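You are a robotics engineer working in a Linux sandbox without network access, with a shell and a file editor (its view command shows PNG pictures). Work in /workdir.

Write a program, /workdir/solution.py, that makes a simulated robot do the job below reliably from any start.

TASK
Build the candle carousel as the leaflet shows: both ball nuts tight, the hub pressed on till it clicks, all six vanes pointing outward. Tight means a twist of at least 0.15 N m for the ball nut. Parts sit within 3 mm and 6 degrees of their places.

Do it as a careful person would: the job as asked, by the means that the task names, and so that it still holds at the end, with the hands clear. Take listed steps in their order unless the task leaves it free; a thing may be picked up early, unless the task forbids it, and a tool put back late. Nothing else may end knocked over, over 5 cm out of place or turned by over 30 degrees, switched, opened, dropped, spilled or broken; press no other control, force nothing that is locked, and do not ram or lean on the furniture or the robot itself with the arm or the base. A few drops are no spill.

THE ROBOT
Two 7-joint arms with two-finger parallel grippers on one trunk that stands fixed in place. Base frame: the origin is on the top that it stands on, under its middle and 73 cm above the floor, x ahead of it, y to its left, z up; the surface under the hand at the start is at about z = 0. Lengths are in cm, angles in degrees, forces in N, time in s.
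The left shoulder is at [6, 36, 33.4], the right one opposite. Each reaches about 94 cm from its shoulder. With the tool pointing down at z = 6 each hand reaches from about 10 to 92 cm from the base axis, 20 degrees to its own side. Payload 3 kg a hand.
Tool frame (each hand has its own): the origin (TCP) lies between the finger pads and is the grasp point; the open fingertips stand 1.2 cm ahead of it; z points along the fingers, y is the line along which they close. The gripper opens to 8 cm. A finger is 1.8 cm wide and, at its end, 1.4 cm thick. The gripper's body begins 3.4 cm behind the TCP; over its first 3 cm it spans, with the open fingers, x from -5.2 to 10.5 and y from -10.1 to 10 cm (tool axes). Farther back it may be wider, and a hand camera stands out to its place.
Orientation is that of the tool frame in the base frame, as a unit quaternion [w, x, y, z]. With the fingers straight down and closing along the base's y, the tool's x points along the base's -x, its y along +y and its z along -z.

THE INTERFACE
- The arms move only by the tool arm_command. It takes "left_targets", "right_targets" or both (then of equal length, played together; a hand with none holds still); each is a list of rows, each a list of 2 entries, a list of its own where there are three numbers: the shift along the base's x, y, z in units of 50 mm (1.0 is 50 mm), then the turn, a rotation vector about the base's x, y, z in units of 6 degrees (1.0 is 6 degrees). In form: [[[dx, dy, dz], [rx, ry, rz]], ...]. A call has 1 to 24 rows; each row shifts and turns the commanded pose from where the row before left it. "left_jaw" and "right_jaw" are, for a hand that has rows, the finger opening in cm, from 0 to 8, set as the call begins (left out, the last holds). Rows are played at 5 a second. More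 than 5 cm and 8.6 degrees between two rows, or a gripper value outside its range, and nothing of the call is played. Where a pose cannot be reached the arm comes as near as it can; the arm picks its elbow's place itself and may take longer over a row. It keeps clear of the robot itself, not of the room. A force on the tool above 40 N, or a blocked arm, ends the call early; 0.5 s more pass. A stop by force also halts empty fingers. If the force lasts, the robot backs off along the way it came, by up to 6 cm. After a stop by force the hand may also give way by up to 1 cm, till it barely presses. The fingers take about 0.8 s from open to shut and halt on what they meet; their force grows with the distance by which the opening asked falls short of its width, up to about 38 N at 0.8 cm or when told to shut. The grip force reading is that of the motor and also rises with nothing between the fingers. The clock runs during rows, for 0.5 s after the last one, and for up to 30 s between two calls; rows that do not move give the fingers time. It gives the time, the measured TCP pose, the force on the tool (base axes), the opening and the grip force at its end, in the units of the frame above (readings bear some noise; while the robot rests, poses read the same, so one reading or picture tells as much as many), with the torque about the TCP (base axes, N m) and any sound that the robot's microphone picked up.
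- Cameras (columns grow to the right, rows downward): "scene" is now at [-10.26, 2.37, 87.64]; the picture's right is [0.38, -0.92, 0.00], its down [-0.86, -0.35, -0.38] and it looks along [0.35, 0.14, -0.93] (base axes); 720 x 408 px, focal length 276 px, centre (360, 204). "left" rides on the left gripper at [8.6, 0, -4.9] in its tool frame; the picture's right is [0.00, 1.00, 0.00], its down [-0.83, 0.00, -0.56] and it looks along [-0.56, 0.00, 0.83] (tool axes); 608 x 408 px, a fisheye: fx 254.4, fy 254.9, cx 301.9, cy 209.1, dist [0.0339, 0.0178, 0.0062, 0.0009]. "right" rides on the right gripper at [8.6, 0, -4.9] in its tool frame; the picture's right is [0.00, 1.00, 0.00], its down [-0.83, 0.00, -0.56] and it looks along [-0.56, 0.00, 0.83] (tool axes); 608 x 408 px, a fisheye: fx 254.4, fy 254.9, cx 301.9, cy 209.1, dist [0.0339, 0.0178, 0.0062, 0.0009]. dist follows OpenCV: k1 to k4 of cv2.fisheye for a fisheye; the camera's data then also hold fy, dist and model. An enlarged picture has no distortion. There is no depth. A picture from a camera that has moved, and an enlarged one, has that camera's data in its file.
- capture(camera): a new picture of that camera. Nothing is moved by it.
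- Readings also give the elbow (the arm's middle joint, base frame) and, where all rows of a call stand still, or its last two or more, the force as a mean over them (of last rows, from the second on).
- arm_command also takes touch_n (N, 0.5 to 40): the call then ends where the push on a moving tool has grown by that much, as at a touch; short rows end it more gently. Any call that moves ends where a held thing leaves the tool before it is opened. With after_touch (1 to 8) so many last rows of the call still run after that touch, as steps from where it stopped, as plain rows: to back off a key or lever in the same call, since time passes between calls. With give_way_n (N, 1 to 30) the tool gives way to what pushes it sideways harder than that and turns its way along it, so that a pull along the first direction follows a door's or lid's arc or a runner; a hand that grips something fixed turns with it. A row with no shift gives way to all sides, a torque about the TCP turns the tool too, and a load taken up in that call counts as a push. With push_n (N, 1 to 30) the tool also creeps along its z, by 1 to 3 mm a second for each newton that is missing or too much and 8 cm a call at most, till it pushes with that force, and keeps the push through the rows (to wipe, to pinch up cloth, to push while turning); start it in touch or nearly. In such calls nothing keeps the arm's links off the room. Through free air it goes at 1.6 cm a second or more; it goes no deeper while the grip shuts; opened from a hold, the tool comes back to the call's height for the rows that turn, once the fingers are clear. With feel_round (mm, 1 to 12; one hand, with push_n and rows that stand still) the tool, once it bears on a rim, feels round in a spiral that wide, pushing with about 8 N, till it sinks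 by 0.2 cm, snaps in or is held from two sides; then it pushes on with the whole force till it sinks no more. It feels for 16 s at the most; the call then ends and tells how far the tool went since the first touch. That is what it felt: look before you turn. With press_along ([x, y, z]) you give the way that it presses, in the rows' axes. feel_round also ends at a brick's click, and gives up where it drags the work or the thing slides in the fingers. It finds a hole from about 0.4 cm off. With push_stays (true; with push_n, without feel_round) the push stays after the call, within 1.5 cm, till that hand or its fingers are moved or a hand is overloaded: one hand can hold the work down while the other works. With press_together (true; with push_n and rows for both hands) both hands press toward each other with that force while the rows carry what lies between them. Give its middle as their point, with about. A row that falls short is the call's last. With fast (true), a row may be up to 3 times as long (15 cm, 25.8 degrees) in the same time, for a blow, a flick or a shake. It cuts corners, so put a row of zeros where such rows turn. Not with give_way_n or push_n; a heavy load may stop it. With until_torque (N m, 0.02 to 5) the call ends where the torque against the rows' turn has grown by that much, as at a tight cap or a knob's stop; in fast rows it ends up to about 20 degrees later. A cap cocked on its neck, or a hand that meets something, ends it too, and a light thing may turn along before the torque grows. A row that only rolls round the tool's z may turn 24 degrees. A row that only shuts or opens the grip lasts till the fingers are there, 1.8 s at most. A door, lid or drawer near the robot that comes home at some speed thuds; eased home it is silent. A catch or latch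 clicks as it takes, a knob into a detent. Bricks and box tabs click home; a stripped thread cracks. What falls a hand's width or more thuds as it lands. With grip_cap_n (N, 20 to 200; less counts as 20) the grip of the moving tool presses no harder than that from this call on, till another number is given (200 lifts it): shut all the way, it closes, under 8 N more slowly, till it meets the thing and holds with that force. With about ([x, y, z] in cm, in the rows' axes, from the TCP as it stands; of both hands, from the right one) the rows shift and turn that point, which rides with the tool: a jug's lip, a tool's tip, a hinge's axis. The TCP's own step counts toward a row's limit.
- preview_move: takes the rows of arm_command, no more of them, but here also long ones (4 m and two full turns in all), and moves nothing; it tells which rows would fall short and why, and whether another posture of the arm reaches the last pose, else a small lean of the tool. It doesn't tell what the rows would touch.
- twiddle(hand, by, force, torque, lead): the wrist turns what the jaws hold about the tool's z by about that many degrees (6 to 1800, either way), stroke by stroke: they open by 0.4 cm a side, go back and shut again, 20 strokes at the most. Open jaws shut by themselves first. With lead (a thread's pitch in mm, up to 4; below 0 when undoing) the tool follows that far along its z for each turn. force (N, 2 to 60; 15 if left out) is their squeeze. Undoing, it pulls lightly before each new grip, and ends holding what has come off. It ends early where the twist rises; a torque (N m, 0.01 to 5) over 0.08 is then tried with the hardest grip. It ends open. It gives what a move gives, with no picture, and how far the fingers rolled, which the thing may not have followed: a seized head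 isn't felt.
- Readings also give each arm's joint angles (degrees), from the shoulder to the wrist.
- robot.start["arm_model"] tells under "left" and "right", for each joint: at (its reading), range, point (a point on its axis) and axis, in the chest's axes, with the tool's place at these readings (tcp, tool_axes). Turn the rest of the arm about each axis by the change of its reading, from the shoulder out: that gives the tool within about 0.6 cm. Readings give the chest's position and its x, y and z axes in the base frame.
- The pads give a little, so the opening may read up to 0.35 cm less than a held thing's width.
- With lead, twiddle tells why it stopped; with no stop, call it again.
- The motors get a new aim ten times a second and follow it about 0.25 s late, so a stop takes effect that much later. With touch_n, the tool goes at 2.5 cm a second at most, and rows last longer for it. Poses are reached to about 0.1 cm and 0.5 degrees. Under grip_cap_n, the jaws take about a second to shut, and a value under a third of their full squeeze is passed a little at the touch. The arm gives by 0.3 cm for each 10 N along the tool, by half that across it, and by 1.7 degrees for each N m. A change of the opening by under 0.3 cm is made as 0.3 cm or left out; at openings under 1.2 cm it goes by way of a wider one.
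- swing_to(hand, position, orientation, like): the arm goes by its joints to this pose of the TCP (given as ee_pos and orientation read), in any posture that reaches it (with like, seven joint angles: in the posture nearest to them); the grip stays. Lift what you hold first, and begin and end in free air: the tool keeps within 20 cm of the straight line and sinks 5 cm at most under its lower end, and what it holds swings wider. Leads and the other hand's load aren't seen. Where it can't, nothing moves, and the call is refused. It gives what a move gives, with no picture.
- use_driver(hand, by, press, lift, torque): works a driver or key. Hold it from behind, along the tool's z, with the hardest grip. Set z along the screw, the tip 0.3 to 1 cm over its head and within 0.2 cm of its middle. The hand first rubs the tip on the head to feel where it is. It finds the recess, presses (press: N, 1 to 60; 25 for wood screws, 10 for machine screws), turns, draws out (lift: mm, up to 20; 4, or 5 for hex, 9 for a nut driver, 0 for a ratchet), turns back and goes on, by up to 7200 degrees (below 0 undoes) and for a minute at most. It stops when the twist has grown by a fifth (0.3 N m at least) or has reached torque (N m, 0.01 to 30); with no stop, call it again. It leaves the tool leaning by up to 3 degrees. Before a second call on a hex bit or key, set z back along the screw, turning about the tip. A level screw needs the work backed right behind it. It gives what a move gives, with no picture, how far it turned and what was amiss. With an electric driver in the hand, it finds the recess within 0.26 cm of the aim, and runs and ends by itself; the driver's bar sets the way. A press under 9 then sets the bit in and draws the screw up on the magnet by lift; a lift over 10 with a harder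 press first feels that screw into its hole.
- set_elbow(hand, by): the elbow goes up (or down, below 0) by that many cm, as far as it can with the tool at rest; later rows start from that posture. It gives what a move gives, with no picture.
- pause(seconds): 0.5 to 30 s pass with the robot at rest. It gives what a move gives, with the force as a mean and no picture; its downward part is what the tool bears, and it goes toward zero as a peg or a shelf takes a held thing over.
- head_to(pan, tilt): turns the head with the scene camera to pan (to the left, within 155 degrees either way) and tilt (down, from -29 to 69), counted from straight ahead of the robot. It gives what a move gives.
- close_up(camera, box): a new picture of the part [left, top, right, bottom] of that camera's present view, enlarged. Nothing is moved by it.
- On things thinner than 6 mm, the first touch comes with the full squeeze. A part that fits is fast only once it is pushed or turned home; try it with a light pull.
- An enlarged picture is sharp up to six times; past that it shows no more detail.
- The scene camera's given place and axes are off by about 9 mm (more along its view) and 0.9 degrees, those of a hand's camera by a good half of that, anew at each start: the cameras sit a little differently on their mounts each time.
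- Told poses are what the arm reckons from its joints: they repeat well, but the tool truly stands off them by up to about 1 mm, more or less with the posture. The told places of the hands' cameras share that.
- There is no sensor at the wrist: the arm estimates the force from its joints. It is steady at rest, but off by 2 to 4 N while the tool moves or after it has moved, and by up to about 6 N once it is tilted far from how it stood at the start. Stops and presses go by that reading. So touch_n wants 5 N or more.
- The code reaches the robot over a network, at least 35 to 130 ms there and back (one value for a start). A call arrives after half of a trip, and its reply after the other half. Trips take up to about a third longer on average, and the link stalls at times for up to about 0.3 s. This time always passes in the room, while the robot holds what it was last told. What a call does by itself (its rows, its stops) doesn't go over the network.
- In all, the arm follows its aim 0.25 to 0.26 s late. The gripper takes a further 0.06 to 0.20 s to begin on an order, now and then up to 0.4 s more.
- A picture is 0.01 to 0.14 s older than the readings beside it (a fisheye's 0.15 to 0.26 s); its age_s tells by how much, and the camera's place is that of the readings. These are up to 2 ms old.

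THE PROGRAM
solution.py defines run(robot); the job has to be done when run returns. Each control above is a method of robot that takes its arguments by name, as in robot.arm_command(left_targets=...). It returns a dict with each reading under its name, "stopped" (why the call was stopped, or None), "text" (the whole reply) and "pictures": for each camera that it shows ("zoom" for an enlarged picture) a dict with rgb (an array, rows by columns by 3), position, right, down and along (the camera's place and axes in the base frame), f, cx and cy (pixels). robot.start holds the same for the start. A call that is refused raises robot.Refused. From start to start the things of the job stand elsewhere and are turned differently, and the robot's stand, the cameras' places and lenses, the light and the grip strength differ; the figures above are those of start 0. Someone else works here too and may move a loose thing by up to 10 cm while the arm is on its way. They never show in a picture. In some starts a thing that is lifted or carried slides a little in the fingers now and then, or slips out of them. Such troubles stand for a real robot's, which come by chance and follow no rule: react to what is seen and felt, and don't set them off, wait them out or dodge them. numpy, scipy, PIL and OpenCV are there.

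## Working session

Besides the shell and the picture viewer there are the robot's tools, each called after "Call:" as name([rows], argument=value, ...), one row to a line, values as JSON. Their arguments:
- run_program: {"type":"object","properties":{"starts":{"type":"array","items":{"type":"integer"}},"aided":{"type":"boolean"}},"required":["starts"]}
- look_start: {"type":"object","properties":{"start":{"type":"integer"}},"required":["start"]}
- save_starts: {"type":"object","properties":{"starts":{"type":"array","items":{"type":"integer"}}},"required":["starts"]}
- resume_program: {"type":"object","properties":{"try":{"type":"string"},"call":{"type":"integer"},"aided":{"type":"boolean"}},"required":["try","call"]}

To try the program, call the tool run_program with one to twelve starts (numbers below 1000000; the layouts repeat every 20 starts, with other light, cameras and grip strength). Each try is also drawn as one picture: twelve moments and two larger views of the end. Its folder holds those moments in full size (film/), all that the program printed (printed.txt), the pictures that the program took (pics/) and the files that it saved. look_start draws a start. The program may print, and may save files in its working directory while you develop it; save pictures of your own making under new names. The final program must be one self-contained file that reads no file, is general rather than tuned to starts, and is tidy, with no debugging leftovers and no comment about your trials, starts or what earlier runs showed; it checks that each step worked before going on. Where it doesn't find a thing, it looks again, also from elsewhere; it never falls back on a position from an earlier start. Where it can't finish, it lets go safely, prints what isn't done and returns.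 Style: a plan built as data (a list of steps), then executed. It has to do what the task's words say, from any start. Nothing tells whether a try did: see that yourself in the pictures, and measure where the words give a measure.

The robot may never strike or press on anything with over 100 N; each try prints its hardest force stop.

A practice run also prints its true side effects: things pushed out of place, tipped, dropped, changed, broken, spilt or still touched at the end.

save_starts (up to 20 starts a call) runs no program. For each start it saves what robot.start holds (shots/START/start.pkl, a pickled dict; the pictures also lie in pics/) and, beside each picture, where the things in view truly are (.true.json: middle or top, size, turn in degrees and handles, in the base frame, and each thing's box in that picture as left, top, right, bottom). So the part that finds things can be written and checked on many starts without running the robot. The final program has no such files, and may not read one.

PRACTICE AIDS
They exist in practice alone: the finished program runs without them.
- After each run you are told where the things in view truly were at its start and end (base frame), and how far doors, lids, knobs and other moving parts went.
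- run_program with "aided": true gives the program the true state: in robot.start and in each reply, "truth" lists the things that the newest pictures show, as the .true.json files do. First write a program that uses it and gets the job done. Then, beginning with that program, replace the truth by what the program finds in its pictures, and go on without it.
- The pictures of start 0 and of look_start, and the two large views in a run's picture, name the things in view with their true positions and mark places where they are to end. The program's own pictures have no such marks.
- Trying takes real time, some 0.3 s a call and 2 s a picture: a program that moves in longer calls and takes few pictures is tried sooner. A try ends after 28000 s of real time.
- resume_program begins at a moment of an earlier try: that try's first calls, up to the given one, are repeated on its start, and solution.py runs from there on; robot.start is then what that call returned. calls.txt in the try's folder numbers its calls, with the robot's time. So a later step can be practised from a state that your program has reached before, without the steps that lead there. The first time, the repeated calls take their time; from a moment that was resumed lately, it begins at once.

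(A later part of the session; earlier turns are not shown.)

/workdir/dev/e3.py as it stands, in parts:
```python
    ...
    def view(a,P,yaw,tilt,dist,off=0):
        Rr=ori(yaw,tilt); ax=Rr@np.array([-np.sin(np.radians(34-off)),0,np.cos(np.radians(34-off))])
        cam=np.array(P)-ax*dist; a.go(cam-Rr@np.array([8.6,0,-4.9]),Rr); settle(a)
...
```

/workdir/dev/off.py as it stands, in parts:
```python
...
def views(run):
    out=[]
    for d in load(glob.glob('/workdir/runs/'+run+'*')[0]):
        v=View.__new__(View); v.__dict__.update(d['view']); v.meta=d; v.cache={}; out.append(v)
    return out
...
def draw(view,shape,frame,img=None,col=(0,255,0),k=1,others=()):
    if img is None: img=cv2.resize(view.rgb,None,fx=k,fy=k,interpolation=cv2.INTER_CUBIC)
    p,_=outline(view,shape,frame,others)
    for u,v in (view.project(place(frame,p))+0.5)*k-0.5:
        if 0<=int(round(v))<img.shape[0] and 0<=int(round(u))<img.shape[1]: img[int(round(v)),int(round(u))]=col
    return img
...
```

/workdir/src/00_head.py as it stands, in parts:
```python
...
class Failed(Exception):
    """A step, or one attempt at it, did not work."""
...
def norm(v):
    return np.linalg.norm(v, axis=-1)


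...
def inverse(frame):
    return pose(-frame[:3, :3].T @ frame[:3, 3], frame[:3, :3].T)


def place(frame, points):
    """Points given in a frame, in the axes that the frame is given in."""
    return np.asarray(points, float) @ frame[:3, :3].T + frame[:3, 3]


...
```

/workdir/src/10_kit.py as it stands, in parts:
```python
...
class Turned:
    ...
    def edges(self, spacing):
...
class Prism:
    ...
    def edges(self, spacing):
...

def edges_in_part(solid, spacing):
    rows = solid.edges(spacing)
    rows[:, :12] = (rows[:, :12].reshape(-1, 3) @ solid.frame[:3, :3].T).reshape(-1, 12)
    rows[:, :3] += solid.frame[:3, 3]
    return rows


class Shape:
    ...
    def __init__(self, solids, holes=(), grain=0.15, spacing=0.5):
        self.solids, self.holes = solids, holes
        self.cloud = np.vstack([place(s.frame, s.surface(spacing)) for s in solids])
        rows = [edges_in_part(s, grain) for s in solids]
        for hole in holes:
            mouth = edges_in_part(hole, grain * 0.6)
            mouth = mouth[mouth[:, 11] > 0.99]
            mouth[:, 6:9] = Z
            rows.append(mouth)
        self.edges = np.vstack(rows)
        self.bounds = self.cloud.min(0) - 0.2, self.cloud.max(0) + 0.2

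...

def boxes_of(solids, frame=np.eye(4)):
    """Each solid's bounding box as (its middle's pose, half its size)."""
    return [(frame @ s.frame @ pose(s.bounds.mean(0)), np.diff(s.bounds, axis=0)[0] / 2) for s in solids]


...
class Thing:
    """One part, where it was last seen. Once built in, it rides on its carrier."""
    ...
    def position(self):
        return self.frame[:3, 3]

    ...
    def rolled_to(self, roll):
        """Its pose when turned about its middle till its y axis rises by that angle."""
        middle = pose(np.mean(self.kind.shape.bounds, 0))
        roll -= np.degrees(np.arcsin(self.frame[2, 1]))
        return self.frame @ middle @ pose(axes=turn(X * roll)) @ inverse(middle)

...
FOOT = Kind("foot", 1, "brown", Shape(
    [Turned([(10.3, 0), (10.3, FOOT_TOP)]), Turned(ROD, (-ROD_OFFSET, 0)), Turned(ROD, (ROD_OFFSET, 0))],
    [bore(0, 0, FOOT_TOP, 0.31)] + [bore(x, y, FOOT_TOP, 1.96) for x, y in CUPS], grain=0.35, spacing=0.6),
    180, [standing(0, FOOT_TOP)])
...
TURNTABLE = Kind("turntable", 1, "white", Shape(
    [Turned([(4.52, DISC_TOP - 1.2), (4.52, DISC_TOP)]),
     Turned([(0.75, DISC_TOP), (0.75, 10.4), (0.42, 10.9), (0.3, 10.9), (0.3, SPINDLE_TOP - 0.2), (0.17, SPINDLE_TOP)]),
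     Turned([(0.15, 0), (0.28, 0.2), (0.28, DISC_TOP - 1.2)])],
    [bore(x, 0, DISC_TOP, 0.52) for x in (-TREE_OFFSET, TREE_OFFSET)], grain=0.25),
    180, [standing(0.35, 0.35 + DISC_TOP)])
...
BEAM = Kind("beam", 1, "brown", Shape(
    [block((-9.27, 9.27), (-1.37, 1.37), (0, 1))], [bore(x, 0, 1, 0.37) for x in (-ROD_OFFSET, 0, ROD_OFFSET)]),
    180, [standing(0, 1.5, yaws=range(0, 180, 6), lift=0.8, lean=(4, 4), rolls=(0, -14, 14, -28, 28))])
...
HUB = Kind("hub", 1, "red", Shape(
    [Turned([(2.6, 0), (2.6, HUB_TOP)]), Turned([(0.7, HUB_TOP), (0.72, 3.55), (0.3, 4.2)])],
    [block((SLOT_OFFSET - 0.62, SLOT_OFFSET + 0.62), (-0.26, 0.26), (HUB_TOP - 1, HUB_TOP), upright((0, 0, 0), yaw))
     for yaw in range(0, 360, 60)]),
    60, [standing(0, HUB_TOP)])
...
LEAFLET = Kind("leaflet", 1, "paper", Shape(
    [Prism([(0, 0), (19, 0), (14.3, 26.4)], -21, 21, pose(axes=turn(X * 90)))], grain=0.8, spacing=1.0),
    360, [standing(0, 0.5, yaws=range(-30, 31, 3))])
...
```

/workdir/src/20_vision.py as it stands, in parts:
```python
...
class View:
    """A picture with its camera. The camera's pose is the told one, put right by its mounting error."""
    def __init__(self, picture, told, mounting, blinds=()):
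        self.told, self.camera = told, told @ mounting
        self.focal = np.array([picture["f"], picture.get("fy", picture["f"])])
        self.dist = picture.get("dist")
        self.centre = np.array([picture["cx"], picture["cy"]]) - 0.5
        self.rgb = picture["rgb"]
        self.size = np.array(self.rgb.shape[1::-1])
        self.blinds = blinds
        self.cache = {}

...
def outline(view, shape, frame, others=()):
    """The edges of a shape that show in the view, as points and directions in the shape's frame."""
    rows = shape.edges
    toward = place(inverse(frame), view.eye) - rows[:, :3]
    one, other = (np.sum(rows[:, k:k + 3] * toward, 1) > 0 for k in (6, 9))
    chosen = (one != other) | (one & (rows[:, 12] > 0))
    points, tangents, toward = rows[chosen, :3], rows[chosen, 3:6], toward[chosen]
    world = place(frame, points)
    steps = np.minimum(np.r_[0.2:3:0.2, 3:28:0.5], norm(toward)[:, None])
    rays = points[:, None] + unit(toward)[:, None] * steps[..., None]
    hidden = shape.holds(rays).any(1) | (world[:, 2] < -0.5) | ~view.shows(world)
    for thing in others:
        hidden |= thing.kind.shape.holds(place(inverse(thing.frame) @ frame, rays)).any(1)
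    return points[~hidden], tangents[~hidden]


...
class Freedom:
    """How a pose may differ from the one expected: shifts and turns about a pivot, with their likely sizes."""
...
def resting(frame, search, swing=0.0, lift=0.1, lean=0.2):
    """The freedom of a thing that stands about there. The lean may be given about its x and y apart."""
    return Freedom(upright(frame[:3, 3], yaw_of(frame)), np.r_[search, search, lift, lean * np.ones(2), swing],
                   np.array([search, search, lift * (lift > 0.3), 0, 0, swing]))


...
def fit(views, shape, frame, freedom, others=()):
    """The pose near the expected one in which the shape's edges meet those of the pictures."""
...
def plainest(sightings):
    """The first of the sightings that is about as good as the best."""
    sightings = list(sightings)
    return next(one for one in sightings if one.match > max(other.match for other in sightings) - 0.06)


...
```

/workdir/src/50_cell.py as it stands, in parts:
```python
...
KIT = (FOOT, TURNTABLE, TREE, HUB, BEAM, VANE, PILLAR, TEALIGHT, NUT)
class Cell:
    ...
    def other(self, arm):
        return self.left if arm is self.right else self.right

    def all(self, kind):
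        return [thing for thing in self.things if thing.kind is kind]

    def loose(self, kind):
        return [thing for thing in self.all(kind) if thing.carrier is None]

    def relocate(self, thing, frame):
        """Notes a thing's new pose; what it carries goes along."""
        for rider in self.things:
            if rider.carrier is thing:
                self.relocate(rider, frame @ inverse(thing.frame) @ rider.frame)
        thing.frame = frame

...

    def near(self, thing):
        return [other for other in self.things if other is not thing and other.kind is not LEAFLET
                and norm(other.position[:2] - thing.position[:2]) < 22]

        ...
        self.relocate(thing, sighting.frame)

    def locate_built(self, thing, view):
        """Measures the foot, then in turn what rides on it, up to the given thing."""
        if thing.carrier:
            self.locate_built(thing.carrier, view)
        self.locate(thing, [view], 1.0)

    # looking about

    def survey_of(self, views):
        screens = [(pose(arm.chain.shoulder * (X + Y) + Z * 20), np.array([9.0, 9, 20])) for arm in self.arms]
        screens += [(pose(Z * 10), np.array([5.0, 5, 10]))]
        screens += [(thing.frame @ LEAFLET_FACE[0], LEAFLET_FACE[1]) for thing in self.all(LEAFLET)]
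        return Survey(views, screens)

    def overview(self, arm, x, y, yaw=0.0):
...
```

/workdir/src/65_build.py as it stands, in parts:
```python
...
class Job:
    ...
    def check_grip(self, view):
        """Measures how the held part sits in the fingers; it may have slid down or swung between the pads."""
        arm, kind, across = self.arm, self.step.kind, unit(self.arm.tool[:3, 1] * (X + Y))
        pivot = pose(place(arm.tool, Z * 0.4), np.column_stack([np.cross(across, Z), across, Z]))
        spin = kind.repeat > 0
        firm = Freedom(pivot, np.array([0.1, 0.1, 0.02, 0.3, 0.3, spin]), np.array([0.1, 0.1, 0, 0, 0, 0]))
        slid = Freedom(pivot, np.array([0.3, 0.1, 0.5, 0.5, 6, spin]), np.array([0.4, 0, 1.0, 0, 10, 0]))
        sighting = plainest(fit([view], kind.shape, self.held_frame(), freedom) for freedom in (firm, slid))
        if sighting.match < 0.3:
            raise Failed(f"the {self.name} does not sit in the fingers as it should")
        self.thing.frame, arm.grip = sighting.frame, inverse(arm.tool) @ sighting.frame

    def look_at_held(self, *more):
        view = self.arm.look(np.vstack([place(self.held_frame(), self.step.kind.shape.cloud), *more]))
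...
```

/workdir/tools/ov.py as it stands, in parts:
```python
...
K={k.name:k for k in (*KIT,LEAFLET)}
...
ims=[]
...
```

```bash
cd /workdir && cat dev/hooks.py dev/e9.py dev/off.py tools/r.sh tools/b.sh tools/l.sh tools/ov.py; ls; ls runs 2>/dev/null | tail -5
```

```text
# ======== development hooks
import pickle, time, traceback, base64, zlib
np.set_printoptions(precision=2,suppress=True,linewidth=170)
LOGF=open('log.txt','w'); NCALL=[0]; NVIEW=[0]; T0=time.time()
def say(*a): print(*[round(float(x),2) if isinstance(x,(float,np.floating)) else x for x in a],file=LOGF,flush=True)
def dump(d):
    with open('shots.pkl','ab') as f: pickle.dump(d,f)
def keep(view,tag,**kw):
    d=dict(view.__dict__); d['cache']={}; d['rgb']=cv2.imencode('.png',view.rgb)[1]
    dump(dict(tag=tag,view=d,**kw))
STD=('left_','right_','t:','chest','head pan','left joints','right joints')
def extra(r): return [l[:170] for l in r['text'].split('\n') if l and not l.startswith(STD)]
def st(a,tag=''):
    r=a.cell.reading; h=a.side
    say(tag,'t',r['t'],a.tool[:3,3],'F',a.force,'T',r[h+'_wrist_torque'],'gap',a.gap,r[h+'_grip_force'],extra(r))
class Proxy:
    def __init__(s,r): s.r=r; s.start=r.start; s.Refused=r.Refused
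    def __getattr__(s,name):
        f=getattr(s.r,name)
        def g(**k):
            try: r=f(**k)
            except s.Refused as e: say('  REFUSED',name,str(e)[:200]); raise
            NCALL[0]+=1
            h=k.get('hand') or ('left' if 'left_targets' in k else 'right' if 'right_targets' in k else None)
            if name=='preview_move':
                if 'fall short' in r['text']: say('  #%d preview'%NCALL[0],r['text'][:300])
            elif h:
                o={a:b for a,b in k.items() if a not in('hand','left_targets','right_targets','position','orientation','like')}
                say('  #%d'%NCALL[0],name[:5],h[0],len(k.get(h+'_targets',[])),o or '','t',r['t'],np.array(r[h+'_ee_pos']),'F',np.array(r[h+'_wrist_force']).round(1),'g',r[h+'_finger_gap'],(r['stopped'] or '')[8:80],[l for l in extra(r) if 'ound' in l or 'lick' in l or name in('twiddle',)] or '')
            return r
        return g
_look=Arm.look
def look(s,points=None):
    v=_look(s,points); v.id=NVIEW[0]; NVIEW[0]+=1; keep(v,'v',side=s.side,tool=s.tool,gap=s.gap,call=NCALL[0]); return v
Arm.look=look
_fit=fit; QUIET=[True]; FITS=[]
def fit(views,shape,frame,freedom,others=()):
    s=_fit(views,shape,frame,freedom,others)
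    if not QUIET[0]:
        name=[k.name for k in (*KIT,LEAFLET) if k.shape is shape]; name=name[0] if name else '?'
        say('  fit',name,[v.id for v in views],'m',s.match,s.frame[:3,3],'d',s.frame[:3,3]-frame[:3,3],turn_vector(s.frame[:3,:3]@frame[:3,:3].T).round(1),'lean',lean_of(s.frame))
        with open('fits.pkl','ab') as f: pickle.dump(dict(name=name,ids=[v.id for v in views],start=frame,frame=s.frame,match=s.match,freedom=dict(freedom.__dict__),others=[(o.kind.name,o.frame) for o in others]),f)
    return s
_find=Survey.find
def find(s,*a,**k):
    q=QUIET[0]; QUIET[0]=True; r=_find(s,*a,**k); QUIET[0]=q
    say('  found',[(t.kind.name,*t.position.round(1).tolist(),round(yaw_of(t.frame)),round(lean_of(t.frame))) for t in r]); return r
Survey.find=find
_choose=Planner.choose
def choose(s,*a,**k):
    t=time.process_time(); w=_choose(s,*a,**k)
    ty=lambda T: round(np.degrees(np.arctan2(-T[0,1],T[1,1])))
    say('WAY',w.thing.kind.name,w.thing.position,w.arm.side,'tilt',w.grasp.tilt,'yaws',ty(w.pick.tool),ty(w.put.tool),'cost',w.cost,w.pick.cost,w.put.cost,w.pick.joints.round(),w.put.joints.round(),'cpu',time.process_time()-t); return w
Planner.choose=choose
def save_state(cell,tag):
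    s={k:v for k,v in cell.robot.start.items() if k!='pictures'}
    s['pictures']={a.side:{**a.lens,'rgb':a.lens['rgb'].shape} for a in cell.arms}
    d=dict(start=s,ncall=NCALL[0],reading={k:v for k,v in cell.reading.items() if k not in('pictures','arm_model')},
        things=[(t.kind.name,t.frame,cell.things.index(t.carrier) if t.carrier else None) for t in cell.things],stands=cell.stands,
        arms=[(a.mounting,cell.things.index(a.held) if a.held else None,a.grip) for a in cell.arms])
    pickle.dump(d,open(f'state_{tag}.pkl','wb')); say('STATE',tag,'call',NCALL[0],'real',round(time.time()-T0))
def restore(robot,d):
    s=d['start']
    for p in s['pictures'].values():
        if isinstance(p['rgb'],tuple): p['rgb']=np.zeros(p['rgb'],np.uint8)
    robot.start=s; cell=Cell(robot); cell.reading=d['reading']; NCALL[0]=d['ncall']
    K={k.name:k for k in (*KIT,LEAFLET)}
    cell.things=[Thing(K[n],f) for n,f,c in d['things']]
    for t,(n,f,c) in zip(cell.things,d['things']): t.carrier=None if c is None else cell.things[c]
    cell.stands=d['stands']; cell.floor=0.0
    for a,(m,h,g) in zip(cell.arms,d['arms']): a.mounting=m; a.held=None if h is None else cell.things[h]; a.grip=g
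    return cell
def begin(robot):
    robot=Proxy(robot)
    if 'STATE' in globals(): cell=restore(robot,pickle.loads(zlib.decompress(base64.b64decode(STATE))))
    else:
        cell=Cell(robot); cell.take_stock(); save_state(cell,0)
    QUIET[0]=False
    return cell

def run(robot):
    cell=begin(robot); p=Planner(cell)
    try:
        for k,step in list(enumerate(PLAN))[FROM:UPTO]:
            carry_out(cell,p,step); save_state(cell,k+1)
    except Exception as e:
        say(traceback.format_exc()); print('FAILED',e)
import sys,glob,json,pickle,time
sys.path.insert(0,'/workdir/tools')
from sh import load
from sheet import sheet
for f in sorted(glob.glob('/workdir/src/*.py')): exec(compile(open(f).read(),f,'exec'))
np.set_printoptions(precision=2,suppress=True,linewidth=170)
def views(run):
    out=[]
    for d in load(glob.glob('/workdir/runs/'+run+'*')[0]):
        v=View.__new__(View); v.__dict__.update(d['view']); v.meta=d; v.cache={}; out.append(v)
    return out
def truth(n):
    f=glob.glob(f'/workdir/shots/{n%20}/**/*scene.true.json',recursive=True)[0]
    return json.load(open(f))
def draw(view,shape,frame,img=None,col=(0,255,0),k=1,others=()):
    if img is None: img=cv2.resize(view.rgb,None,fx=k,fy=k,interpolation=cv2.INTER_CUBIC)
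    p,_=outline(view,shape,frame,others)
    for u,v in (view.project(place(frame,p))+0.5)*k-0.5:
        if 0<=int(round(v))<img.shape[0] and 0<=int(round(u))<img.shape[1]: img[int(round(v)),int(round(u))]=col
    return img
def cal11(n,tags=('wide',)):
    CAL=pickle.load(open('/tmp/cal11.pkl','rb')); V=[v for v in views(f'011_start{n}') if v.meta['tag'] in tags]
    for v in V:
        v.camera=v.told@CAL[n,v.meta['side']][0]
        if v.dist is not None: v.grey=table_grey(v)
    return V
def flat_rgb(v,z,xs=(0,72),ys=(-58,64),g=0.2):
    P=np.stack(np.meshgrid(np.arange(xs[1],xs[0],-g),np.arange(ys[1],ys[0],-g),[z],indexing='ij'),-1)[:,:,0]
    return v.sample(v.rgb,v.project(P))*v.shows(P)[...,None]
def ray(v,px):
    d=(np.array(px,float)-v.centre)/v.focal; r=norm(d)
    if v.dist is not None:
        th=r
        for _ in range(20): th=r/np.polyval([*v.dist[::-1],1],th**2)
        loc=np.r_[d/r*np.sin(th),np.cos(th)]
    else: loc=unit(np.r_[d,1])
    return v.camera[:3,:3]@loc
def onz(v,px,z=0):
    d=ray(v,px); return v.eye+d*(z-v.eye[2])/d[2]
def tri(*obs):
    A=np.zeros((3,3));b=np.zeros(3)
    for v,px in obs:
        d=ray(v,px);M=np.eye(3)-np.outer(d,d);A+=M;b+=M@v.eye
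    return np.linalg.solve(A,b)
def fits(run):
    F=[]
    try:
        with open(glob.glob('/workdir/runs/'+run+'*')[0]+'/fits.pkl','rb') as f:
            while True: F.append(pickle.load(f))
    except EOFError: return F
def dimfit(vs,shape,frame,free=(1,1,1,0,0,0,1,1,0),others=(),reaches=(10,8,6,4,3,2)):
    """pose + radial %, vertical %, y-extra %"""
    from scipy.optimize import least_squares
    free=np.array(free,bool); x=np.zeros(9)
    def W(x,p): return place(pose(frame[:3,3]+x[:3],turn(x[3:6])@frame[:3,:3]),p*(1+np.array([x[6],x[6]+x[8],x[7]])/100))
    for reach in reaches:
        fd=[]
        for v in vs:
            p,t=outline(v,shape,pose(frame[:3,3]+x[:3],turn(x[3:6])@frame[:3,:3]),others)
            if len(p)>5: fd.append((v,p,*nearest_edges(v,W(x,p),t@frame[:3,:3].T,reach if v.dist is None else min(reach,3))))
        def res(z):
            y=x.copy(); y[free]=z
            return np.concatenate([np.sum((v.project(W(y,p))-px)*n,1)*np.sqrt(w) for v,p,px,n,w in fd])
        r=least_squares(res,x[free],loss='cauchy',f_scale=reach/5); x[free]=r.x
    return frame[:3,3]+x[:3],x[3:6],x[6:],np.median(abs(r.fun))
def getcell(run,state):
    class R: Refused=Exception
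    d=pickle.load(open(glob.glob(f'/workdir/runs/{run}*/state_{state}.pkl')[0],'rb'))
    src=open('/workdir/dev/hooks.py').read(); ns=dict(globals(),NCALL=[0]); exec(src[src.index('def restore'):src.index('def begin')],ns)
    return ns['restore'](R(),d)
#!/bin/bash
# r.sh from upto [run state]
(cat /workdir/dev/e9.py; echo "FROM,UPTO=$1,$2") > /tmp/e.py; /workdir/tools/b.sh /tmp/e.py $3 $4
#!/bin/bash
# usage: b.sh experiment.py [run state]
cd /workdir; cat src/*.py dev/hooks.py $1 > solution.py
if [ -n "$2" ]; then python3 - "$2" "$3" <<'PY'
import sys,glob,base64,zlib,pickle
f=glob.glob(f'/workdir/runs/{sys.argv[1]}*/state_{sys.argv[2]}.pkl')[0]; b=open(f,'rb').read()
open('/workdir/solution.py','a').write(f"\nSTATE={base64.b64encode(zlib.compress(b))!r}\n"); print(f,'call',pickle.loads(b)['ncall'])
PY
fi
python3 -m py_compile solution.py; date
#!/bin/bash
# brief log: l.sh run [pattern]
cat /workdir/runs/$1*/log.txt | grep -v '^    ' | grep -v -e ' swing ' -e '^  File' | sed 's/  */ /g; s/\[ /[/g; s/arm_c //; s/00000000[0-9]*//g; s/99999999[0-9]*/9/g' | cut -c1-${2:-170}
# overlay fits: ov.py run cols width [view ids]
exec(open('/workdir/dev/off.py').read())
run=sorted(glob.glob('/workdir/runs/'+sys.argv[1]+'*'))[0]; V=views(run.split('/')[-1]); cols=int(sys.argv[2]); w=int(sys.argv[3])
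K={k.name:k for k in (*KIT,LEAFLET)}
F=[]
try:
    with open(run+'/fits.pkl','rb') as f:
        while True: F.append(pickle.load(f))
except (EOFError,FileNotFoundError): pass
ids=eval(sys.argv[4]) if len(sys.argv)>4 else sorted({f['ids'][0] for f in F})
ims=[]
for i in ids:
    v=V[i]; img=v.rgb.copy()
    for f in F:
        if f['ids'][0]==i and f['name'] in K: img=draw(v,K[f['name']].shape,f['frame'],img,(255,0,255) if f['match']>0.3 else (255,0,0),1,[Thing(K[n],fr) for n,fr in f['others']])
    ims.append(img)
sheet(ims,'/tmp/a.png',cols,w,[str(i) for i in ids])
__pycache__
dev
log.txt
pics
runs
shots
solution.py
src
start0
tools
016_start3
017_start3
018_start3
019_start4
020_start3
```

```bash
cd /workdir && tools/l.sh 020 200 | tail -40; ls runs/020_start3 start0 start0/pics; python3 tools/ov.py 020 2 700 '[3,4]'
```

```text
WAY beam [42.09 30.38 0.02] left tilt 0 yaws 98 -96 cost 1.12 0.61 0.04 [2. 11. 0. 163. 1. 6. 100.] [54. -10. -0. 149. -0. 41. -42.] cpu 2.58
 #328 l 2 {'left_jaw': 4.19} t 494.6 [32.29 13.28 15.67] F [1. -0.1 -0.7] g 4.21 
 fit beam [0] m 0.97 [41.99 30.4 -0.18] d [-0.03 0.03 -0.19] [0.1 0. -0. ] lean 0.02
 fit beam [0] m 0.96 [42.03 30.41 -0.18] d [-0.12 0.02 -0.21] [-1.4 11.2 -0. ] lean 2.73
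 fit beam [0] m 0.96 [41.96 30.39 -0.16] d [0.05 0.04 -0.2 ] [1.8 -11.5 -0. ] lean 2.32
 fit beam [0] m 0.85 [42.11 30.4 -0.14] d [-0.15 0. -0.21] [-2.8 19.4 -0.1] lean 8.4
 fit beam [0] m 0.87 [41.89 30.34 -0.09] d [0.09 0.01 -0.17] [2.8 -20.1 0. ] lean 7.73
 #336 l 1 t 508.4 [41.35 34.54 4.97] F [1. 0. 0.1] g 4.21 
 #337 l 9 {'touch_n': 8} t 510.8 [41.45 34.56 1.63] F [0.9 -0.9 -0.3] g 4.21 
 fit beam [1, 0] m 0.87 [42.01 30.4 -0.17] d [0.01 -0. 0.01] [-0. -0.2 -0. ] lean 0.22
 #339 l 3 t 512.3 [41.34 34.54 1.4 ] F [1. 0. -0.4] g 4.21 
 #340 l 3 t 513.6 [41.39 34.51 1.39] F [0.4 -0.3 -0.7] g 4.21 
 #341 l 3 t 514.8 [41.4 34.52 1.4 ] F [0.1 -1. -0.7] g 4.21 
 #342 l 2 {'left_jaw': 0.0} t 516.2 [41.4 34.52 1.4 ] F [0. -1.1 -0.7] g 2.72 
 #343 l 5 t 517.8 [41.35 34.54 4.88] F [0.8 0.3 -1.4] g 2.72 
 fit beam [2] m 0.84 [41.95 30.43 3.31] d [-0. 0.02 0. ] [0.1 -0. 0. ] lean 0.2
 fit beam [2] m 0.84 [41.95 30.43 3.31] d [-0. 0.01 0.01] [0.1 0. 0. ] lean 0.19
 #350 l 6 t 528.4 [27.59 1.2 21.75] F [1.9 0.3 -1.5] g 2.72 
 fit beam [3] m 0.92 [28.05 5.33 20.18] d [-0.01 0. 0. ] [0. -0. -0.] lean 0.1
 fit beam [3] m 0.92 [28.05 5.33 20.18] d [-0.01 0. -0. ] [0. -0.1 -0. ] lean 0.15
 fit foot [3] m 0.71 [31.56 5.34 -0.09] d [-0. -0.07 0.02] [0. 0.1 -0.1] lean 0.09
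 fit turntable [3] m 0.88 [31.59 5.35 0.42] d [0.06 0.02 -0.04] [-0.1 -0.3 -8.2] lean 0.09
 #352 l 4 t 530.4 [31.25 1.23 21.44] F [-0.8 -0.6 0.2] g 2.72 
 #353 l 5 t 532.0 [31.08 1.18 20.41] F [1. 0.2 0.8] g 2.72 
 fit beam [4] m 0.72 [31.51 5.32 18.86] d [0.01 -0. 0.01] [0.2 -0. 0. ] lean 0.25
 fit beam [4] m 0.72 [31.5 5.31 18.85] d [0.01 -0.01 0. ] [0.2 0.1 0. ] lean 0.25
 fit turntable [4, 3] m 0.14 [31.61 5.34 0.43] d [0.02 -0. 0. ] [0. -0. 0.] lean 0.11
Traceback (most recent call last):
<run_path>.Failed: the turntable is not where it was

runs/020_start3:
calls.txt
film
film.png
fits.pkl
log.txt
pics
printed.txt
shots.pkl
solution.py

start0:
pics

start0/pics:
000_left.json
000_left.png
000_right.json
000_right.png
000_scene.json
000_scene.png
```

View /tmp/a.png

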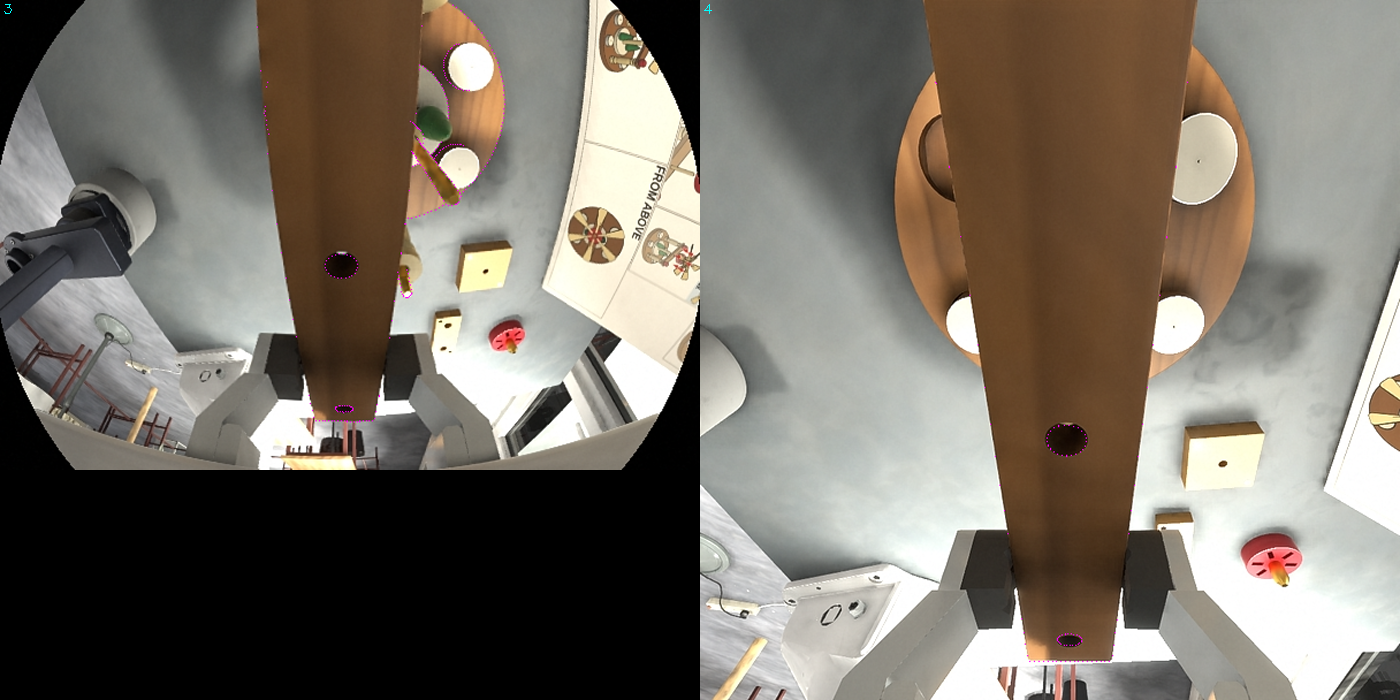

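```bash
cd /workdir && python3 - <<'EOF'
import re
def sub(path, old, new, count=1):
    s=open(path).read()
    assert s.count(old)>=1, (path, old)
    open(path,'w').write(s.replace(old,new) if count==0 else s.replace(old,new,count))
sub('src/10_kit.py','''def edges_in_part(solid, spacing):
    rows = solid.edges(spacing)
    rows[:, :12] = (rows[:, :12].reshape(-1, 3) @ solid.frame[:3, :3].T).reshape(-1, 12)
    rows[:, :3] += solid.frame[:3, 3]
    return rows
''','''def placed_edges(frame, rows):
    rows = np.column_stack([(rows[:, :12].reshape(-1, 3) @ frame[:3, :3].T).reshape(-1, 12), rows[:, 12]])
    rows[:, :3] += frame[:3, 3]
    return rows
''')
sub('src/10_kit.py','rows = [edges_in_part(s, grain) for s in solids]','rows = [placed_edges(s.frame, s.edges(grain)) for s in solids]')
sub('src/10_kit.py','mouth = edges_in_part(hole, grain * 0.6)','mouth = placed_edges(hole.frame, hole.edges(grain * 0.6))')
sub('src/10_kit.py','''def boxes_of(solids''','''class Assembly:
    """Several things as one shape, in the frame of the first."""

    def __init__(self, things):
        self.parts = [(thing.kind.shape, inverse(things[0].frame) @ thing.frame) for thing in things]
        self.edges = np.vstack([placed_edges(frame, shape.edges) for shape, frame in self.parts])

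    def holds(self, points):
        return np.any([shape.holds(place(inverse(frame), points)) for shape, frame in self.parts], 0)


def boxes_of(solids''')
sub('src/20_vision.py','''        self.blinds = blinds
''','''        self.blinds, self.load = blinds, []
''')
sub('src/20_vision.py','''    for thing in others:
        hidden''','''    for thing in [*others, *view.load]:
        hidden''')
sub('src/50_cell.py','''    def relocate(self, thing, frame):''','''    def with_riders(self, thing):
        return [thing] + [part for rider in self.things if rider.carrier is thing for part in self.with_riders(rider)]

    def relocate(self, thing, frame):''')
s=open('src/50_cell.py').read()
a=s.index('    def near(self'); b=s.index('    # looking about')
s=s[:a]+'''    def near(self, *group):
        """The things that may hide some of a group. What the hands hold is noted in each view."""
        return [other for other in self.things if other not in (*group, self.left.held, self.right.held)
                and other.kind is not LEAFLET and norm(other.position[:2] - group[0].position[:2]) < 22]

    def locate(self, thing, views, search):
        """Measures a thing that is about where it was last seen."""
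        stance = thing.kind.stances[0]
        freedom = resting(thing.frame, search, 3 * search * (thing.kind.repeat > 0), max(stance.lift, 0.15), stance.lean)
        if thing.carrier and thing.kind in (TURNTABLE, HUB):
            freedom = Freedom(thing.frame, np.array([0.15, 0.15, 0.1, 0.5, 0.5, 2]), np.array([0.2, 0.2, 0, 0, 0, 0]))
        starts = [thing.rolled_to(roll) for roll in stance.rolls if thing.carrier is None and search > 0.5]
        self.accept(thing, plainest(fit(views, thing.kind.shape, start, freedom, self.near(thing))
                                    for start in starts or [thing.frame]))

    def accept(self, thing, sighting):
        if sighting.match < 0.3:
            raise Failed(f"the {thing.kind.name} is not where it was")
        self.relocate(thing, sighting.frame)

    def locate_built(self, thing, view):
        """Measures the foot, then what rides on it. The turntable spins with all that it carries,
        and until the beam is on it rocks on its pin."""
        self.locate(self.all(FOOT)[0], [view], 1.0)
        if thing.kind is not FOOT:
            rotor = self.with_riders(self.all(TURNTABLE)[0])
            rock = 4 * bool(self.loose(BEAM))
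            freedom = Freedom(rotor[0].frame, np.array([0.15, 0.15, 0.1, 0.3 + rock, 0.3 + rock, 25]),
                              np.array([0.3 * (not rock), 0.3 * (not rock), 0, rock, rock, 25]))
            self.accept(rotor[0], fit([view], Assembly(rotor), rotor[0].frame, freedom, self.near(*rotor)))
            self.locate(thing, [view], 0.3)

'''+s[b:]
open('src/50_cell.py','w').write(s)
sub('src/65_build.py','''        self.thing.frame, arm.grip = sighting.frame, inverse(arm.tool) @ sighting.frame
''','''        self.thing.frame, arm.grip = sighting.frame, inverse(arm.tool) @ sighting.frame
        view.load = [Thing(kind, sighting.frame)]
''')
sub('dev/hooks.py',"d=dict(view.__dict__); d['cache']={};","d=dict(view.__dict__); d['cache']={}; d['load']=[];")
sub('dev/hooks.py',"others=[(o.kind.name,o.frame) for o in others]),f)","others=[(o.kind.name,o.frame) for o in [*others,*views[0].load]],parts=[([k.name for k in KIT if k.shape is sh][0],fr) for sh,fr in getattr(shape,'parts',[])]),f)")
sub('dev/off.py',"v=View.__new__(View); v.__dict__","v=View.__new__(View); v.load=[]; v.__dict__")
sub('tools/ov.py',"    ims.append(img)","""        if f['ids'][0]==i and f.get('parts'): img=draw(v,Assembly([Thing(K[n],f['frame']@fr) for n,fr in f['parts']]),f['frame'],img,(0,255,255),1,[Thing(K[n],fr) for n,fr in f['others']])
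    ims.append(img)""")
EOF
tools/r.sh 9 11 018_start3 9
```

```text
/workdir/runs/018_start3/state_9.pkl call 327
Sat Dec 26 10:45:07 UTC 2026
```

Call:
resume_program(try="018_start3", call=327)

```text
start 3: the program ran to its end; ended at 790 s after 84 calls; force stops 0; side effects: none; picture: runs/021_start3/film.png
truly, at the start (base frame, cm): carousel foot middle [31.6, 5.5, 7.4], turned -97.0 degrees; tall tealight middle [21.9, -10.1, 1.0], turned -84.0 degrees; tall tealight middle [15.1, -13.7, 1.0], turned -111.0 degrees; tall tealight middle [17.4, -22.4, 1.0], turned -119.0 degrees; tall tealight middle [22.1, -30.4, 1.0], turned -79.0 degrees; turntable with spindle middle [42.5, -13.0, 9.3], turned -90.0 degrees; turned tree middle [39.0, -22.7, 3.5], turned -90.0 degrees; turned pillar middle [33.6, -10.8, 5.3], turned -100.0 degrees; turned tree middle [39.0, -28.3, 3.5], turned -90.0 degrees; turned pillar middle [28.9, -15.9, 5.3], turned -77.0 degrees; cross beam middle [42.0, 30.3, 0.5], turned -82.0 degrees; wooden vane middle [24.5, 39.9, 1.9], turned -90.0 degrees; wooden vane middle [29.7, 39.9, 1.9], turned -90.0 degrees; wooden vane middle [34.9, 39.9, 1.9], turned -90.0 degrees; wooden vane middle [24.5, 25.9, 1.9], turned -90.0 degrees; wooden vane middle [29.7, 25.9, 1.9], turned -90.0 degrees
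truly, at the end (base frame, cm): carousel foot middle [39.7, 1.6, 7.4], turned -166.0 degrees; tall tealight middle [45.3, -3.4, 2.2], turned -143.0 degrees; tall tealight middle [36.8, -5.5, 2.2], turned -38.0 degrees; tall tealight middle [33.9, 6.7, 2.2], turned 149.0 degrees; tall tealight middle [22.1, -30.4, 1.0], turned -79.0 degrees; turntable with spindle middle [39.6, 1.6, 9.5], turned -170.0 degrees; turned tree middle [39.1, 4.4, 5.7], turned 55.0 degrees; turned pillar middle [32.0, -0.2, 7.2], turned -176.0 degrees; turned tree middle [40.1, -1.3, 5.7], turned -110.0 degrees; turned pillar middle [47.3, 3.5, 7.3], turned -166.0 degrees; cross beam middle [39.7, 1.6, 13.0], turned 13.0 degrees; wooden vane middle [24.5, 39.9, 1.9], turned -90.0 degrees; wooden vane middle [29.7, 39.9, 1.9], turned -90.0 degrees; wooden vane middle [34.9, 39.9, 1.9], turned -90.0 degrees; wooden vane middle [24.5, 25.9, 1.9], turned -90.0 degrees; wooden vane middle [29.7, 25.9, 1.9], turned -90.0 degrees
FAILED the ball nut is not where it was
```

```bash
cd /workdir && tools/l.sh 021 330 | tail -n +20 | grep -v "fit beam"
```

```text
 fit foot [3] m 0.85 [31.56 5.33 -0.13] d [0. -0.08 -0.02] [-0.1 -0. 0. ] lean 0.03
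 fit ? [3] m 0.82 [31.52 5.35 0.42] d [-0.02 0.03 -0.01] [0. -0.2 0.9] lean 0.12
 fit turntable [3] m 0.85 [31.52 5.34 0.4 ] d [-0. -0.01 -0.02] [0. -0. 0.] lean 0.12
 #352 l 4 t 531.2 [31.09 1.15 21.42] F [1.2 0.6 -0.8] g 2.72 
 #353 l 5 t 532.8 [31.07 1.14 20.38] F [1. -0.6 -1.1] g 2.72 
 fit turntable [4, 3] m 0.85 [31.51 5.33 0.39] d [-0.01 -0.01 -0.01] [0. 0. 0.] lean 0.13
 #355 l 3 t 534.5 [31.1 1.18 20.16] F [1.4 0.1 -1.3] g 2.72 
 #356 l 3 t 535.7 [31.1 1.19 20.15] F [1. -0.3 -1.2] g 2.72 
 #357 l 9 {'touch_n': 7} t 538.2 [31.11 1.2 19.33] F [1.4 0.4 -0.8] g 2.72 
 #358 l 6 {'touch_n': 10} t 540.0 [31.11 1.21 17.67] F [-0.6 0.5 0.5] g 2.72 
 #360 l 1 t 541.1 [31.11 1.2 17.67] F [-0.8 0.3 0.2] g 2.72 
 #361 l 5 t 542.7 [31.18 1.08 16.67] F [-0.7 0.3 -1.6] g 2.72 
 #363 l 3 t 544.2 [31.14 1.24 16.41] F [-0.6 -0.6 -0.5] g 2.72 
 #364 l 3 t 545.4 [31.13 1.23 16.4 ] F [0.3 0.1 -0.5] g 2.72 
 #365 l 3 t 546.6 [31.05 1.13 16.38] F [0.5 0.3 -1.3] g 2.72 
 #366 l 8 {'touch_n': 7} t 548.8 [31.13 1.17 15.61] F [-0.2 -0.6 0.4] g 2.72 
 #367 l 5 {'touch_n': 10} t 550.4 [31.22 1.2 14.82] F [-1.1 -0.3 6.6] g 2.72 
 #368 l 10 {'touch_n': 10} t 552.4 [31.18 1.22 14.62] F [0.4 -0.1 0.3] g 2.72 in row 7 (left hand): the force on the tool changed by as much as was as 
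 #369 l 8 {'touch_n': 14} t 554.7 [31.11 1.18 13.93] F [0.8 1.2 3.2] g 2.72 
 #370 l 2 {'left_jaw': 3.59} t 556.4 [31.1 1.17 13.92] F [0.6 0.9 1.4] g 3.61 
 #371 l 5 t 558.0 [31.05 1.19 17.35] F [1.1 -0.3 -0.6] g 3.61 
STATE 10 call 372 real 112
WAY ball nut [29.04 -22.89 -0.06] left tilt 0.0 yaws -90 -96 cost 0.14 0.0 0.0 [69. 38. 0. 108. 0. 34. -21.] [57. -2. -0. 145. 0. 37. -39.] cpu 0.88
 #373 l 2 {'left_jaw': 3.8} t 560.2 [31.04 1.2 17.34] F [1.1 -0.2 -0.5] g 3.91 
 fit ball nut [8] m 0.82 [28.96 -22.74 0.08] d [-0.09 0.14 0.14] [-0. 0. 0.] lean 0.02
 #379 l 1 t 565.9 [29. -22.81 5.71] F [0.5 0. 0.2] g 3.91 
 #380 l 9 {'touch_n': 8} t 568.4 [28.94 -22.63 2.27] F [0.7 0.2 0.9] g 3.91 
 fit ball nut [9, 8] m 0.63 [28.97 -22.73 -0.02] d [0.01 0.02 -0.1 ] [0. -0. -0.] lean 0.01
 #382 l 3 t 569.8 [28.94 -22.75 2.11] F [0. -0.3 1.2] g 3.91 
 #383 l 3 t 571.0 [28.96 -22.73 2.11] F [0. 0.1 0.3] g 3.91 
 #384 l 3 t 572.2 [28.96 -22.74 2.1 ] F [0.1 -0.4 -0.2] g 3.91 
 #385 l 2 {'left_jaw': 0.0} t 573.6 [28.96 -22.74 2.1 ] F [0. -0.4 -0.3] g 2.48 
 #386 l 5 t 575.2 [28.93 -22.79 5.52] F [0.1 -0.4 -1.3] g 2.48 
 fit ball nut [10] m 0.54 [28.93 -22.97 3.36] d [-0. -0.2 -0.04] [0.2 -0. -0. ] lean 0.21
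 fit ball nut [10] m 0.6 [28.93 -23.04 3.3 ] d [-0. -0.26 -0.1 ] [1.2 -0. 0. ] lean 1.23
 fit ball nut [11] m 0.8 [30.72 -2.66 16.46] d [-0. 0. -0.01] [0. 0. 0.] lean 1.48
 fit ball nut [11] m 0.8 [30.72 -2.65 16.46] d [-0. 0.01 -0.01] [1.1 -0.1 0. ] lean 2.51
 fit foot [11] m 0.77 [31.56 5.31 -0.13] d [0. -0.02 -0. ] [0. -0. -0.] lean 0.03
 #392 l 1 t 581.0 [30.83 -2.17 18.31] F [0.2 -0.8 0. ] g 2.48 
 #393 l 5 t 582.7 [30.76 -2.1 17.26] F [0.7 0.4 0.4] g 2.48 
 fit ball nut [12] m 0.63 [30.73 -2.41 15.04] d [0. -0.01 0. ] [0. 0. -0.] lean 0.27
 fit ball nut [12] m 0.6 [30.73 -2.4 15.05] d [0. 0. 0.01] [0.1 -0.1 0. ] lean 0.21
 fit foot [12, 11] m 0.77 [31.56 5.32 -0.13] d [0. 0. 0.] [0. -0. 0.] lean 0.04
 #395 l 3 t 584.5 [30.79 -2.2 17.08] F [0.4 0.7 0.5] g 2.48 
 #396 l 3 t 585.7 [30.76 -2.12 17.05] F [0.3 0.2 0.4] g 2.48 
 #397 l 3 t 586.9 [30.77 -2.13 17.02] F [0.5 -0.2 0.1] g 2.48 
 #398 l 15 {'touch_n': 5} t 589.7 [30.77 -2.15 16.16] F [1.4 -0.2 0.9] g 2.48 in row 11 (left hand): the force on the tool changed by as much as was a 
STATE nut call 398 real 162
 #399 twidd l 0 {'by': 1080, 'force': 20, 'torque': 0.25, 'lead': 1.0} t 653.0 [30.59 -2.17 15.82] F [-0.1 0.1 -1.1] g 3.93 ['fingers rolled: 1040.0', 'strokes: 7']
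-1.8, 0.1, 0.0]
right_mean force: [-1.88, 0.05, 0.03]
right_wrist_torque: [-0.08, -0.03, 0.1]
right_finger_gap: 3.39
right_grip_force: 0.1
right_joint angles: [-4.9, -38.7, -0.3, 123.8, 0.0, 94.7, -5.1]
right_elbow: [-7.3, -34.87, 63.22]
chest position: [-0.01, -0.01, 33.4]
chest axes: [[1.0, 0.0, 0.0], [0.0, 1.0, 0.0], [0.0, 0.0, 1.0]]
head pan, tilt: [8.6, 64.5]
fingers rolled: 1040.0
strokes: 7
 #401 twidd l 0 {'by': 1080, 'force': 20, 'torque': 0.25, 'lead': 1.0} t 715.5 [30.5 -2.12 15.56] F [0.5 -0.1 -0.2] g 3.79 ['fingers rolled: 900.0', 'strokes: 6']
-2.0, 0.0, -0.1]
right_mean force: [-1.98, 0.17, 0.06]
right_wrist_torque: [-0.06, -0.06, 0.1]
right_finger_gap: 3.39
right_grip_force: 0.0
right_joint angles: [-4.9, -38.7, -0.3, 123.8, 0.0, 94.7, -5.1]
right_elbow: [-7.3, -34.87, 63.22]
chest position: [-0.01, -0.01, 33.4]
chest axes: [[1.0, 0.0, 0.0], [0.0, 1.0, 0.0], [0.0, 0.0, 1.0]]
head pan, tilt: [8.6, 64.5]
fingers rolled: 900.0
strokes: 6
 #403 twidd l 0 {'by': 1080, 'force': 20, 'torque': 0.25, 'lead': 1.0} t 750.3 [30.49 -2.11 15.47] F [-0.1 -0.5 0.5] g 3.79 t at the wrist rose to the torque asked for ['fingers rolled: 194.0', 'strokes: 4', 'stopped: the twist at the wrist rose to the torque asked for']
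wrist_torque: [-0.08, -0.06, 0.1]
right_finger_gap: 3.39
right_grip_force: 0.1
right_joint angles: [-4.9, -38.7, -0.3, 123.8, 0.0, 94.7, -5.1]
right_elbow: [-7.3, -34.87, 63.22]
chest position: [-0.01, -0.01, 33.4]
chest axes: [[1.0, 0.0, 0.0], [0.0, 1.0, 0.0], [0.0, 0.0, 1.0]]
head pan, tilt: [8.6, 64.5]
fingers rolled: 194.0
strokes: 4
stopped: the twist at the wrist rose to the torque asked for
 #405 twidd l 0 {'by': 1080, 'force': 20, 'torque': 0.25, 'lead': 1.0} t 784.0 [30.37 -1.61 15.39] F [0.6 -0.4 0.3] g 0.0 shut on nothing ['fingers rolled: 272.0', 'strokes: 3', 'stopped: the grip shut on nothing']
[-1.9, 0.25, -0.09]
right_wrist_torque: [-0.11, -0.04, 0.09]
right_finger_gap: 3.39
right_grip_force: 0.0
right_joint angles: [-4.9, -38.7, -0.3, 123.8, 0.0, 94.7, -5.1]
right_elbow: [-7.3, -34.87, 63.22]
chest position: [-0.01, -0.01, 33.4]
chest axes: [[1.0, 0.0, 0.0], [0.0, 1.0, 0.0], [0.0, 0.0, 1.0]]
head pan, tilt: [8.6, 64.5]
fingers rolled: 272.0
strokes: 3
stopped: the grip shut on nothing
 #407 twidd l 0 {'by': 1080, 'force': 20, 'torque': 0.25, 'lead': 1.0} t 786.3 [30.37 -1.61 15.39] F [0.5 -0.5 0.3] g 0.0 are shut, and hold nothing ['fingers rolled: 0.0', 'strokes: 0', 'stopped: the jaws are shut, and hold nothing']
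0.28, -0.05]
right_wrist_torque: [-0.1, -0.04, 0.1]
right_finger_gap: 3.39
right_grip_force: 0.1
right_joint angles: [-4.9, -38.7, -0.3, 123.8, 0.0, 94.7, -5.1]
right_elbow: [-7.3, -34.87, 63.22]
chest position: [-0.01, -0.01, 33.4]
chest axes: [[1.0, 0.0, 0.0], [0.0, 1.0, 0.0], [0.0, 0.0, 1.0]]
head pan, tilt: [8.6, 64.5]
fingers rolled: 0.0
strokes: 0
stopped: the jaws are shut, and hold nothing
 #409 l 2 {'left_jaw': 3.2} t 787.8 [30.37 -1.61 15.39] F [0.6 -0.5 0.3] g 3.21 
 #410 l 5 t 789.5 [30.36 -1.63 18.93] F [0.1 0. -1.2] g 3.21 
 fit ball nut [18] m 0.05 [30.53 -2.71 14. ] d [-0.21 -0.26 0.06] [-0. 0. 0.] lean 0.18
Traceback (most recent call last):
<run_path>.Failed: the ball nut is not where it was
```

View /workdir/runs/021_start3/film.png

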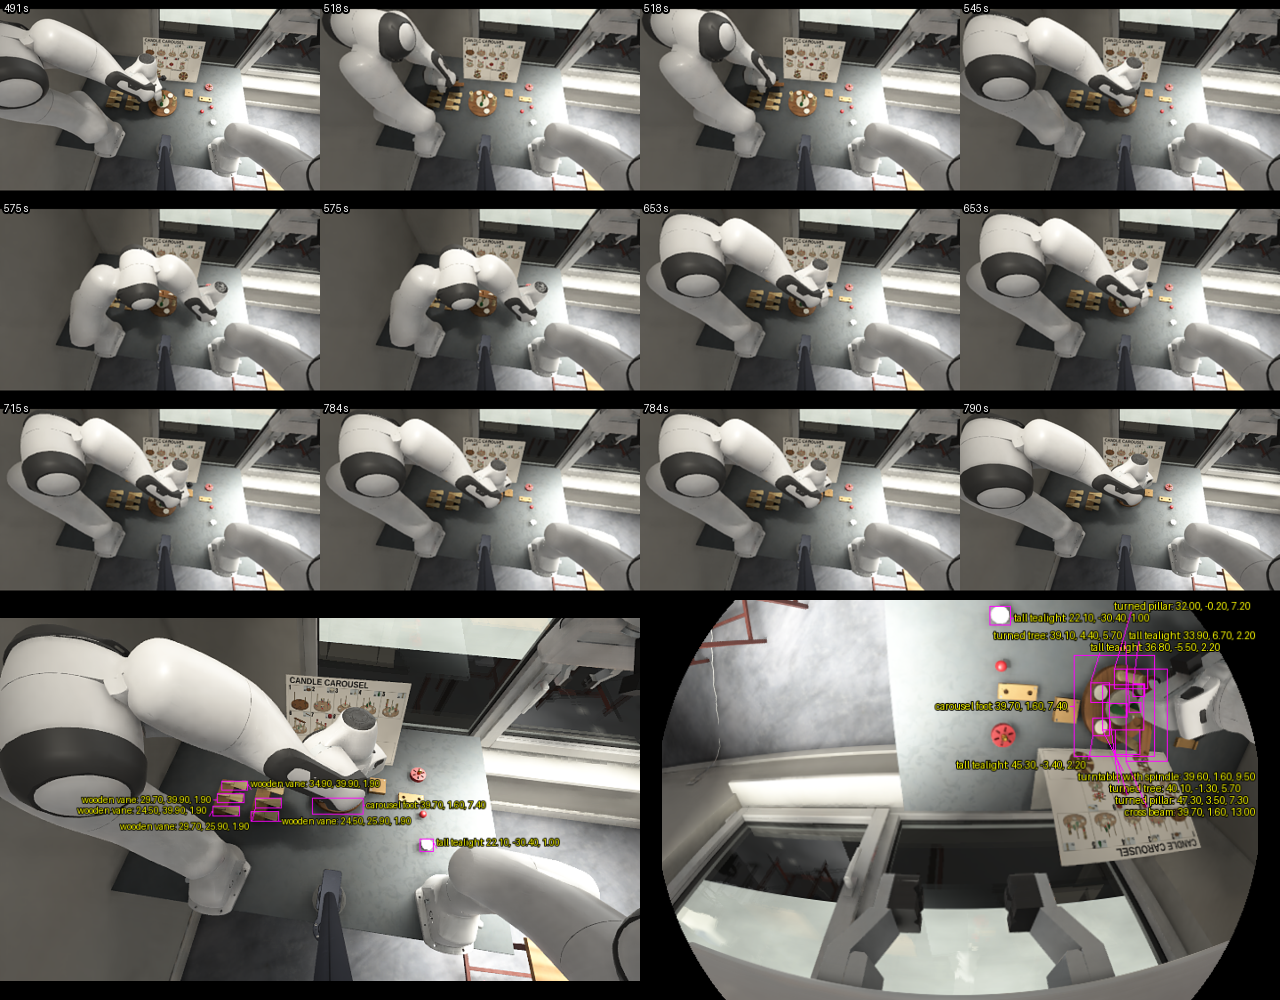

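```bash
cd /workdir && python3 tools/ov.py 021 3 470 '[9,10,12,13,14,15]'; cat runs/021_start3/calls.txt | tail -14 | cut -c1-300
```

```text
398 589.7 s arm_command
399 653.0 s twiddle
400 653.2 s close_up
401 715.5 s twiddle
402 715.6 s close_up
403 750.3 s twiddle
404 750.4 s close_up
405 784.0 s twiddle
406 784.1 s close_up
407 786.3 s twiddle
408 786.4 s close_up
409 787.8 s arm_command
410 789.5 s arm_command
411 789.6 s close_up
```

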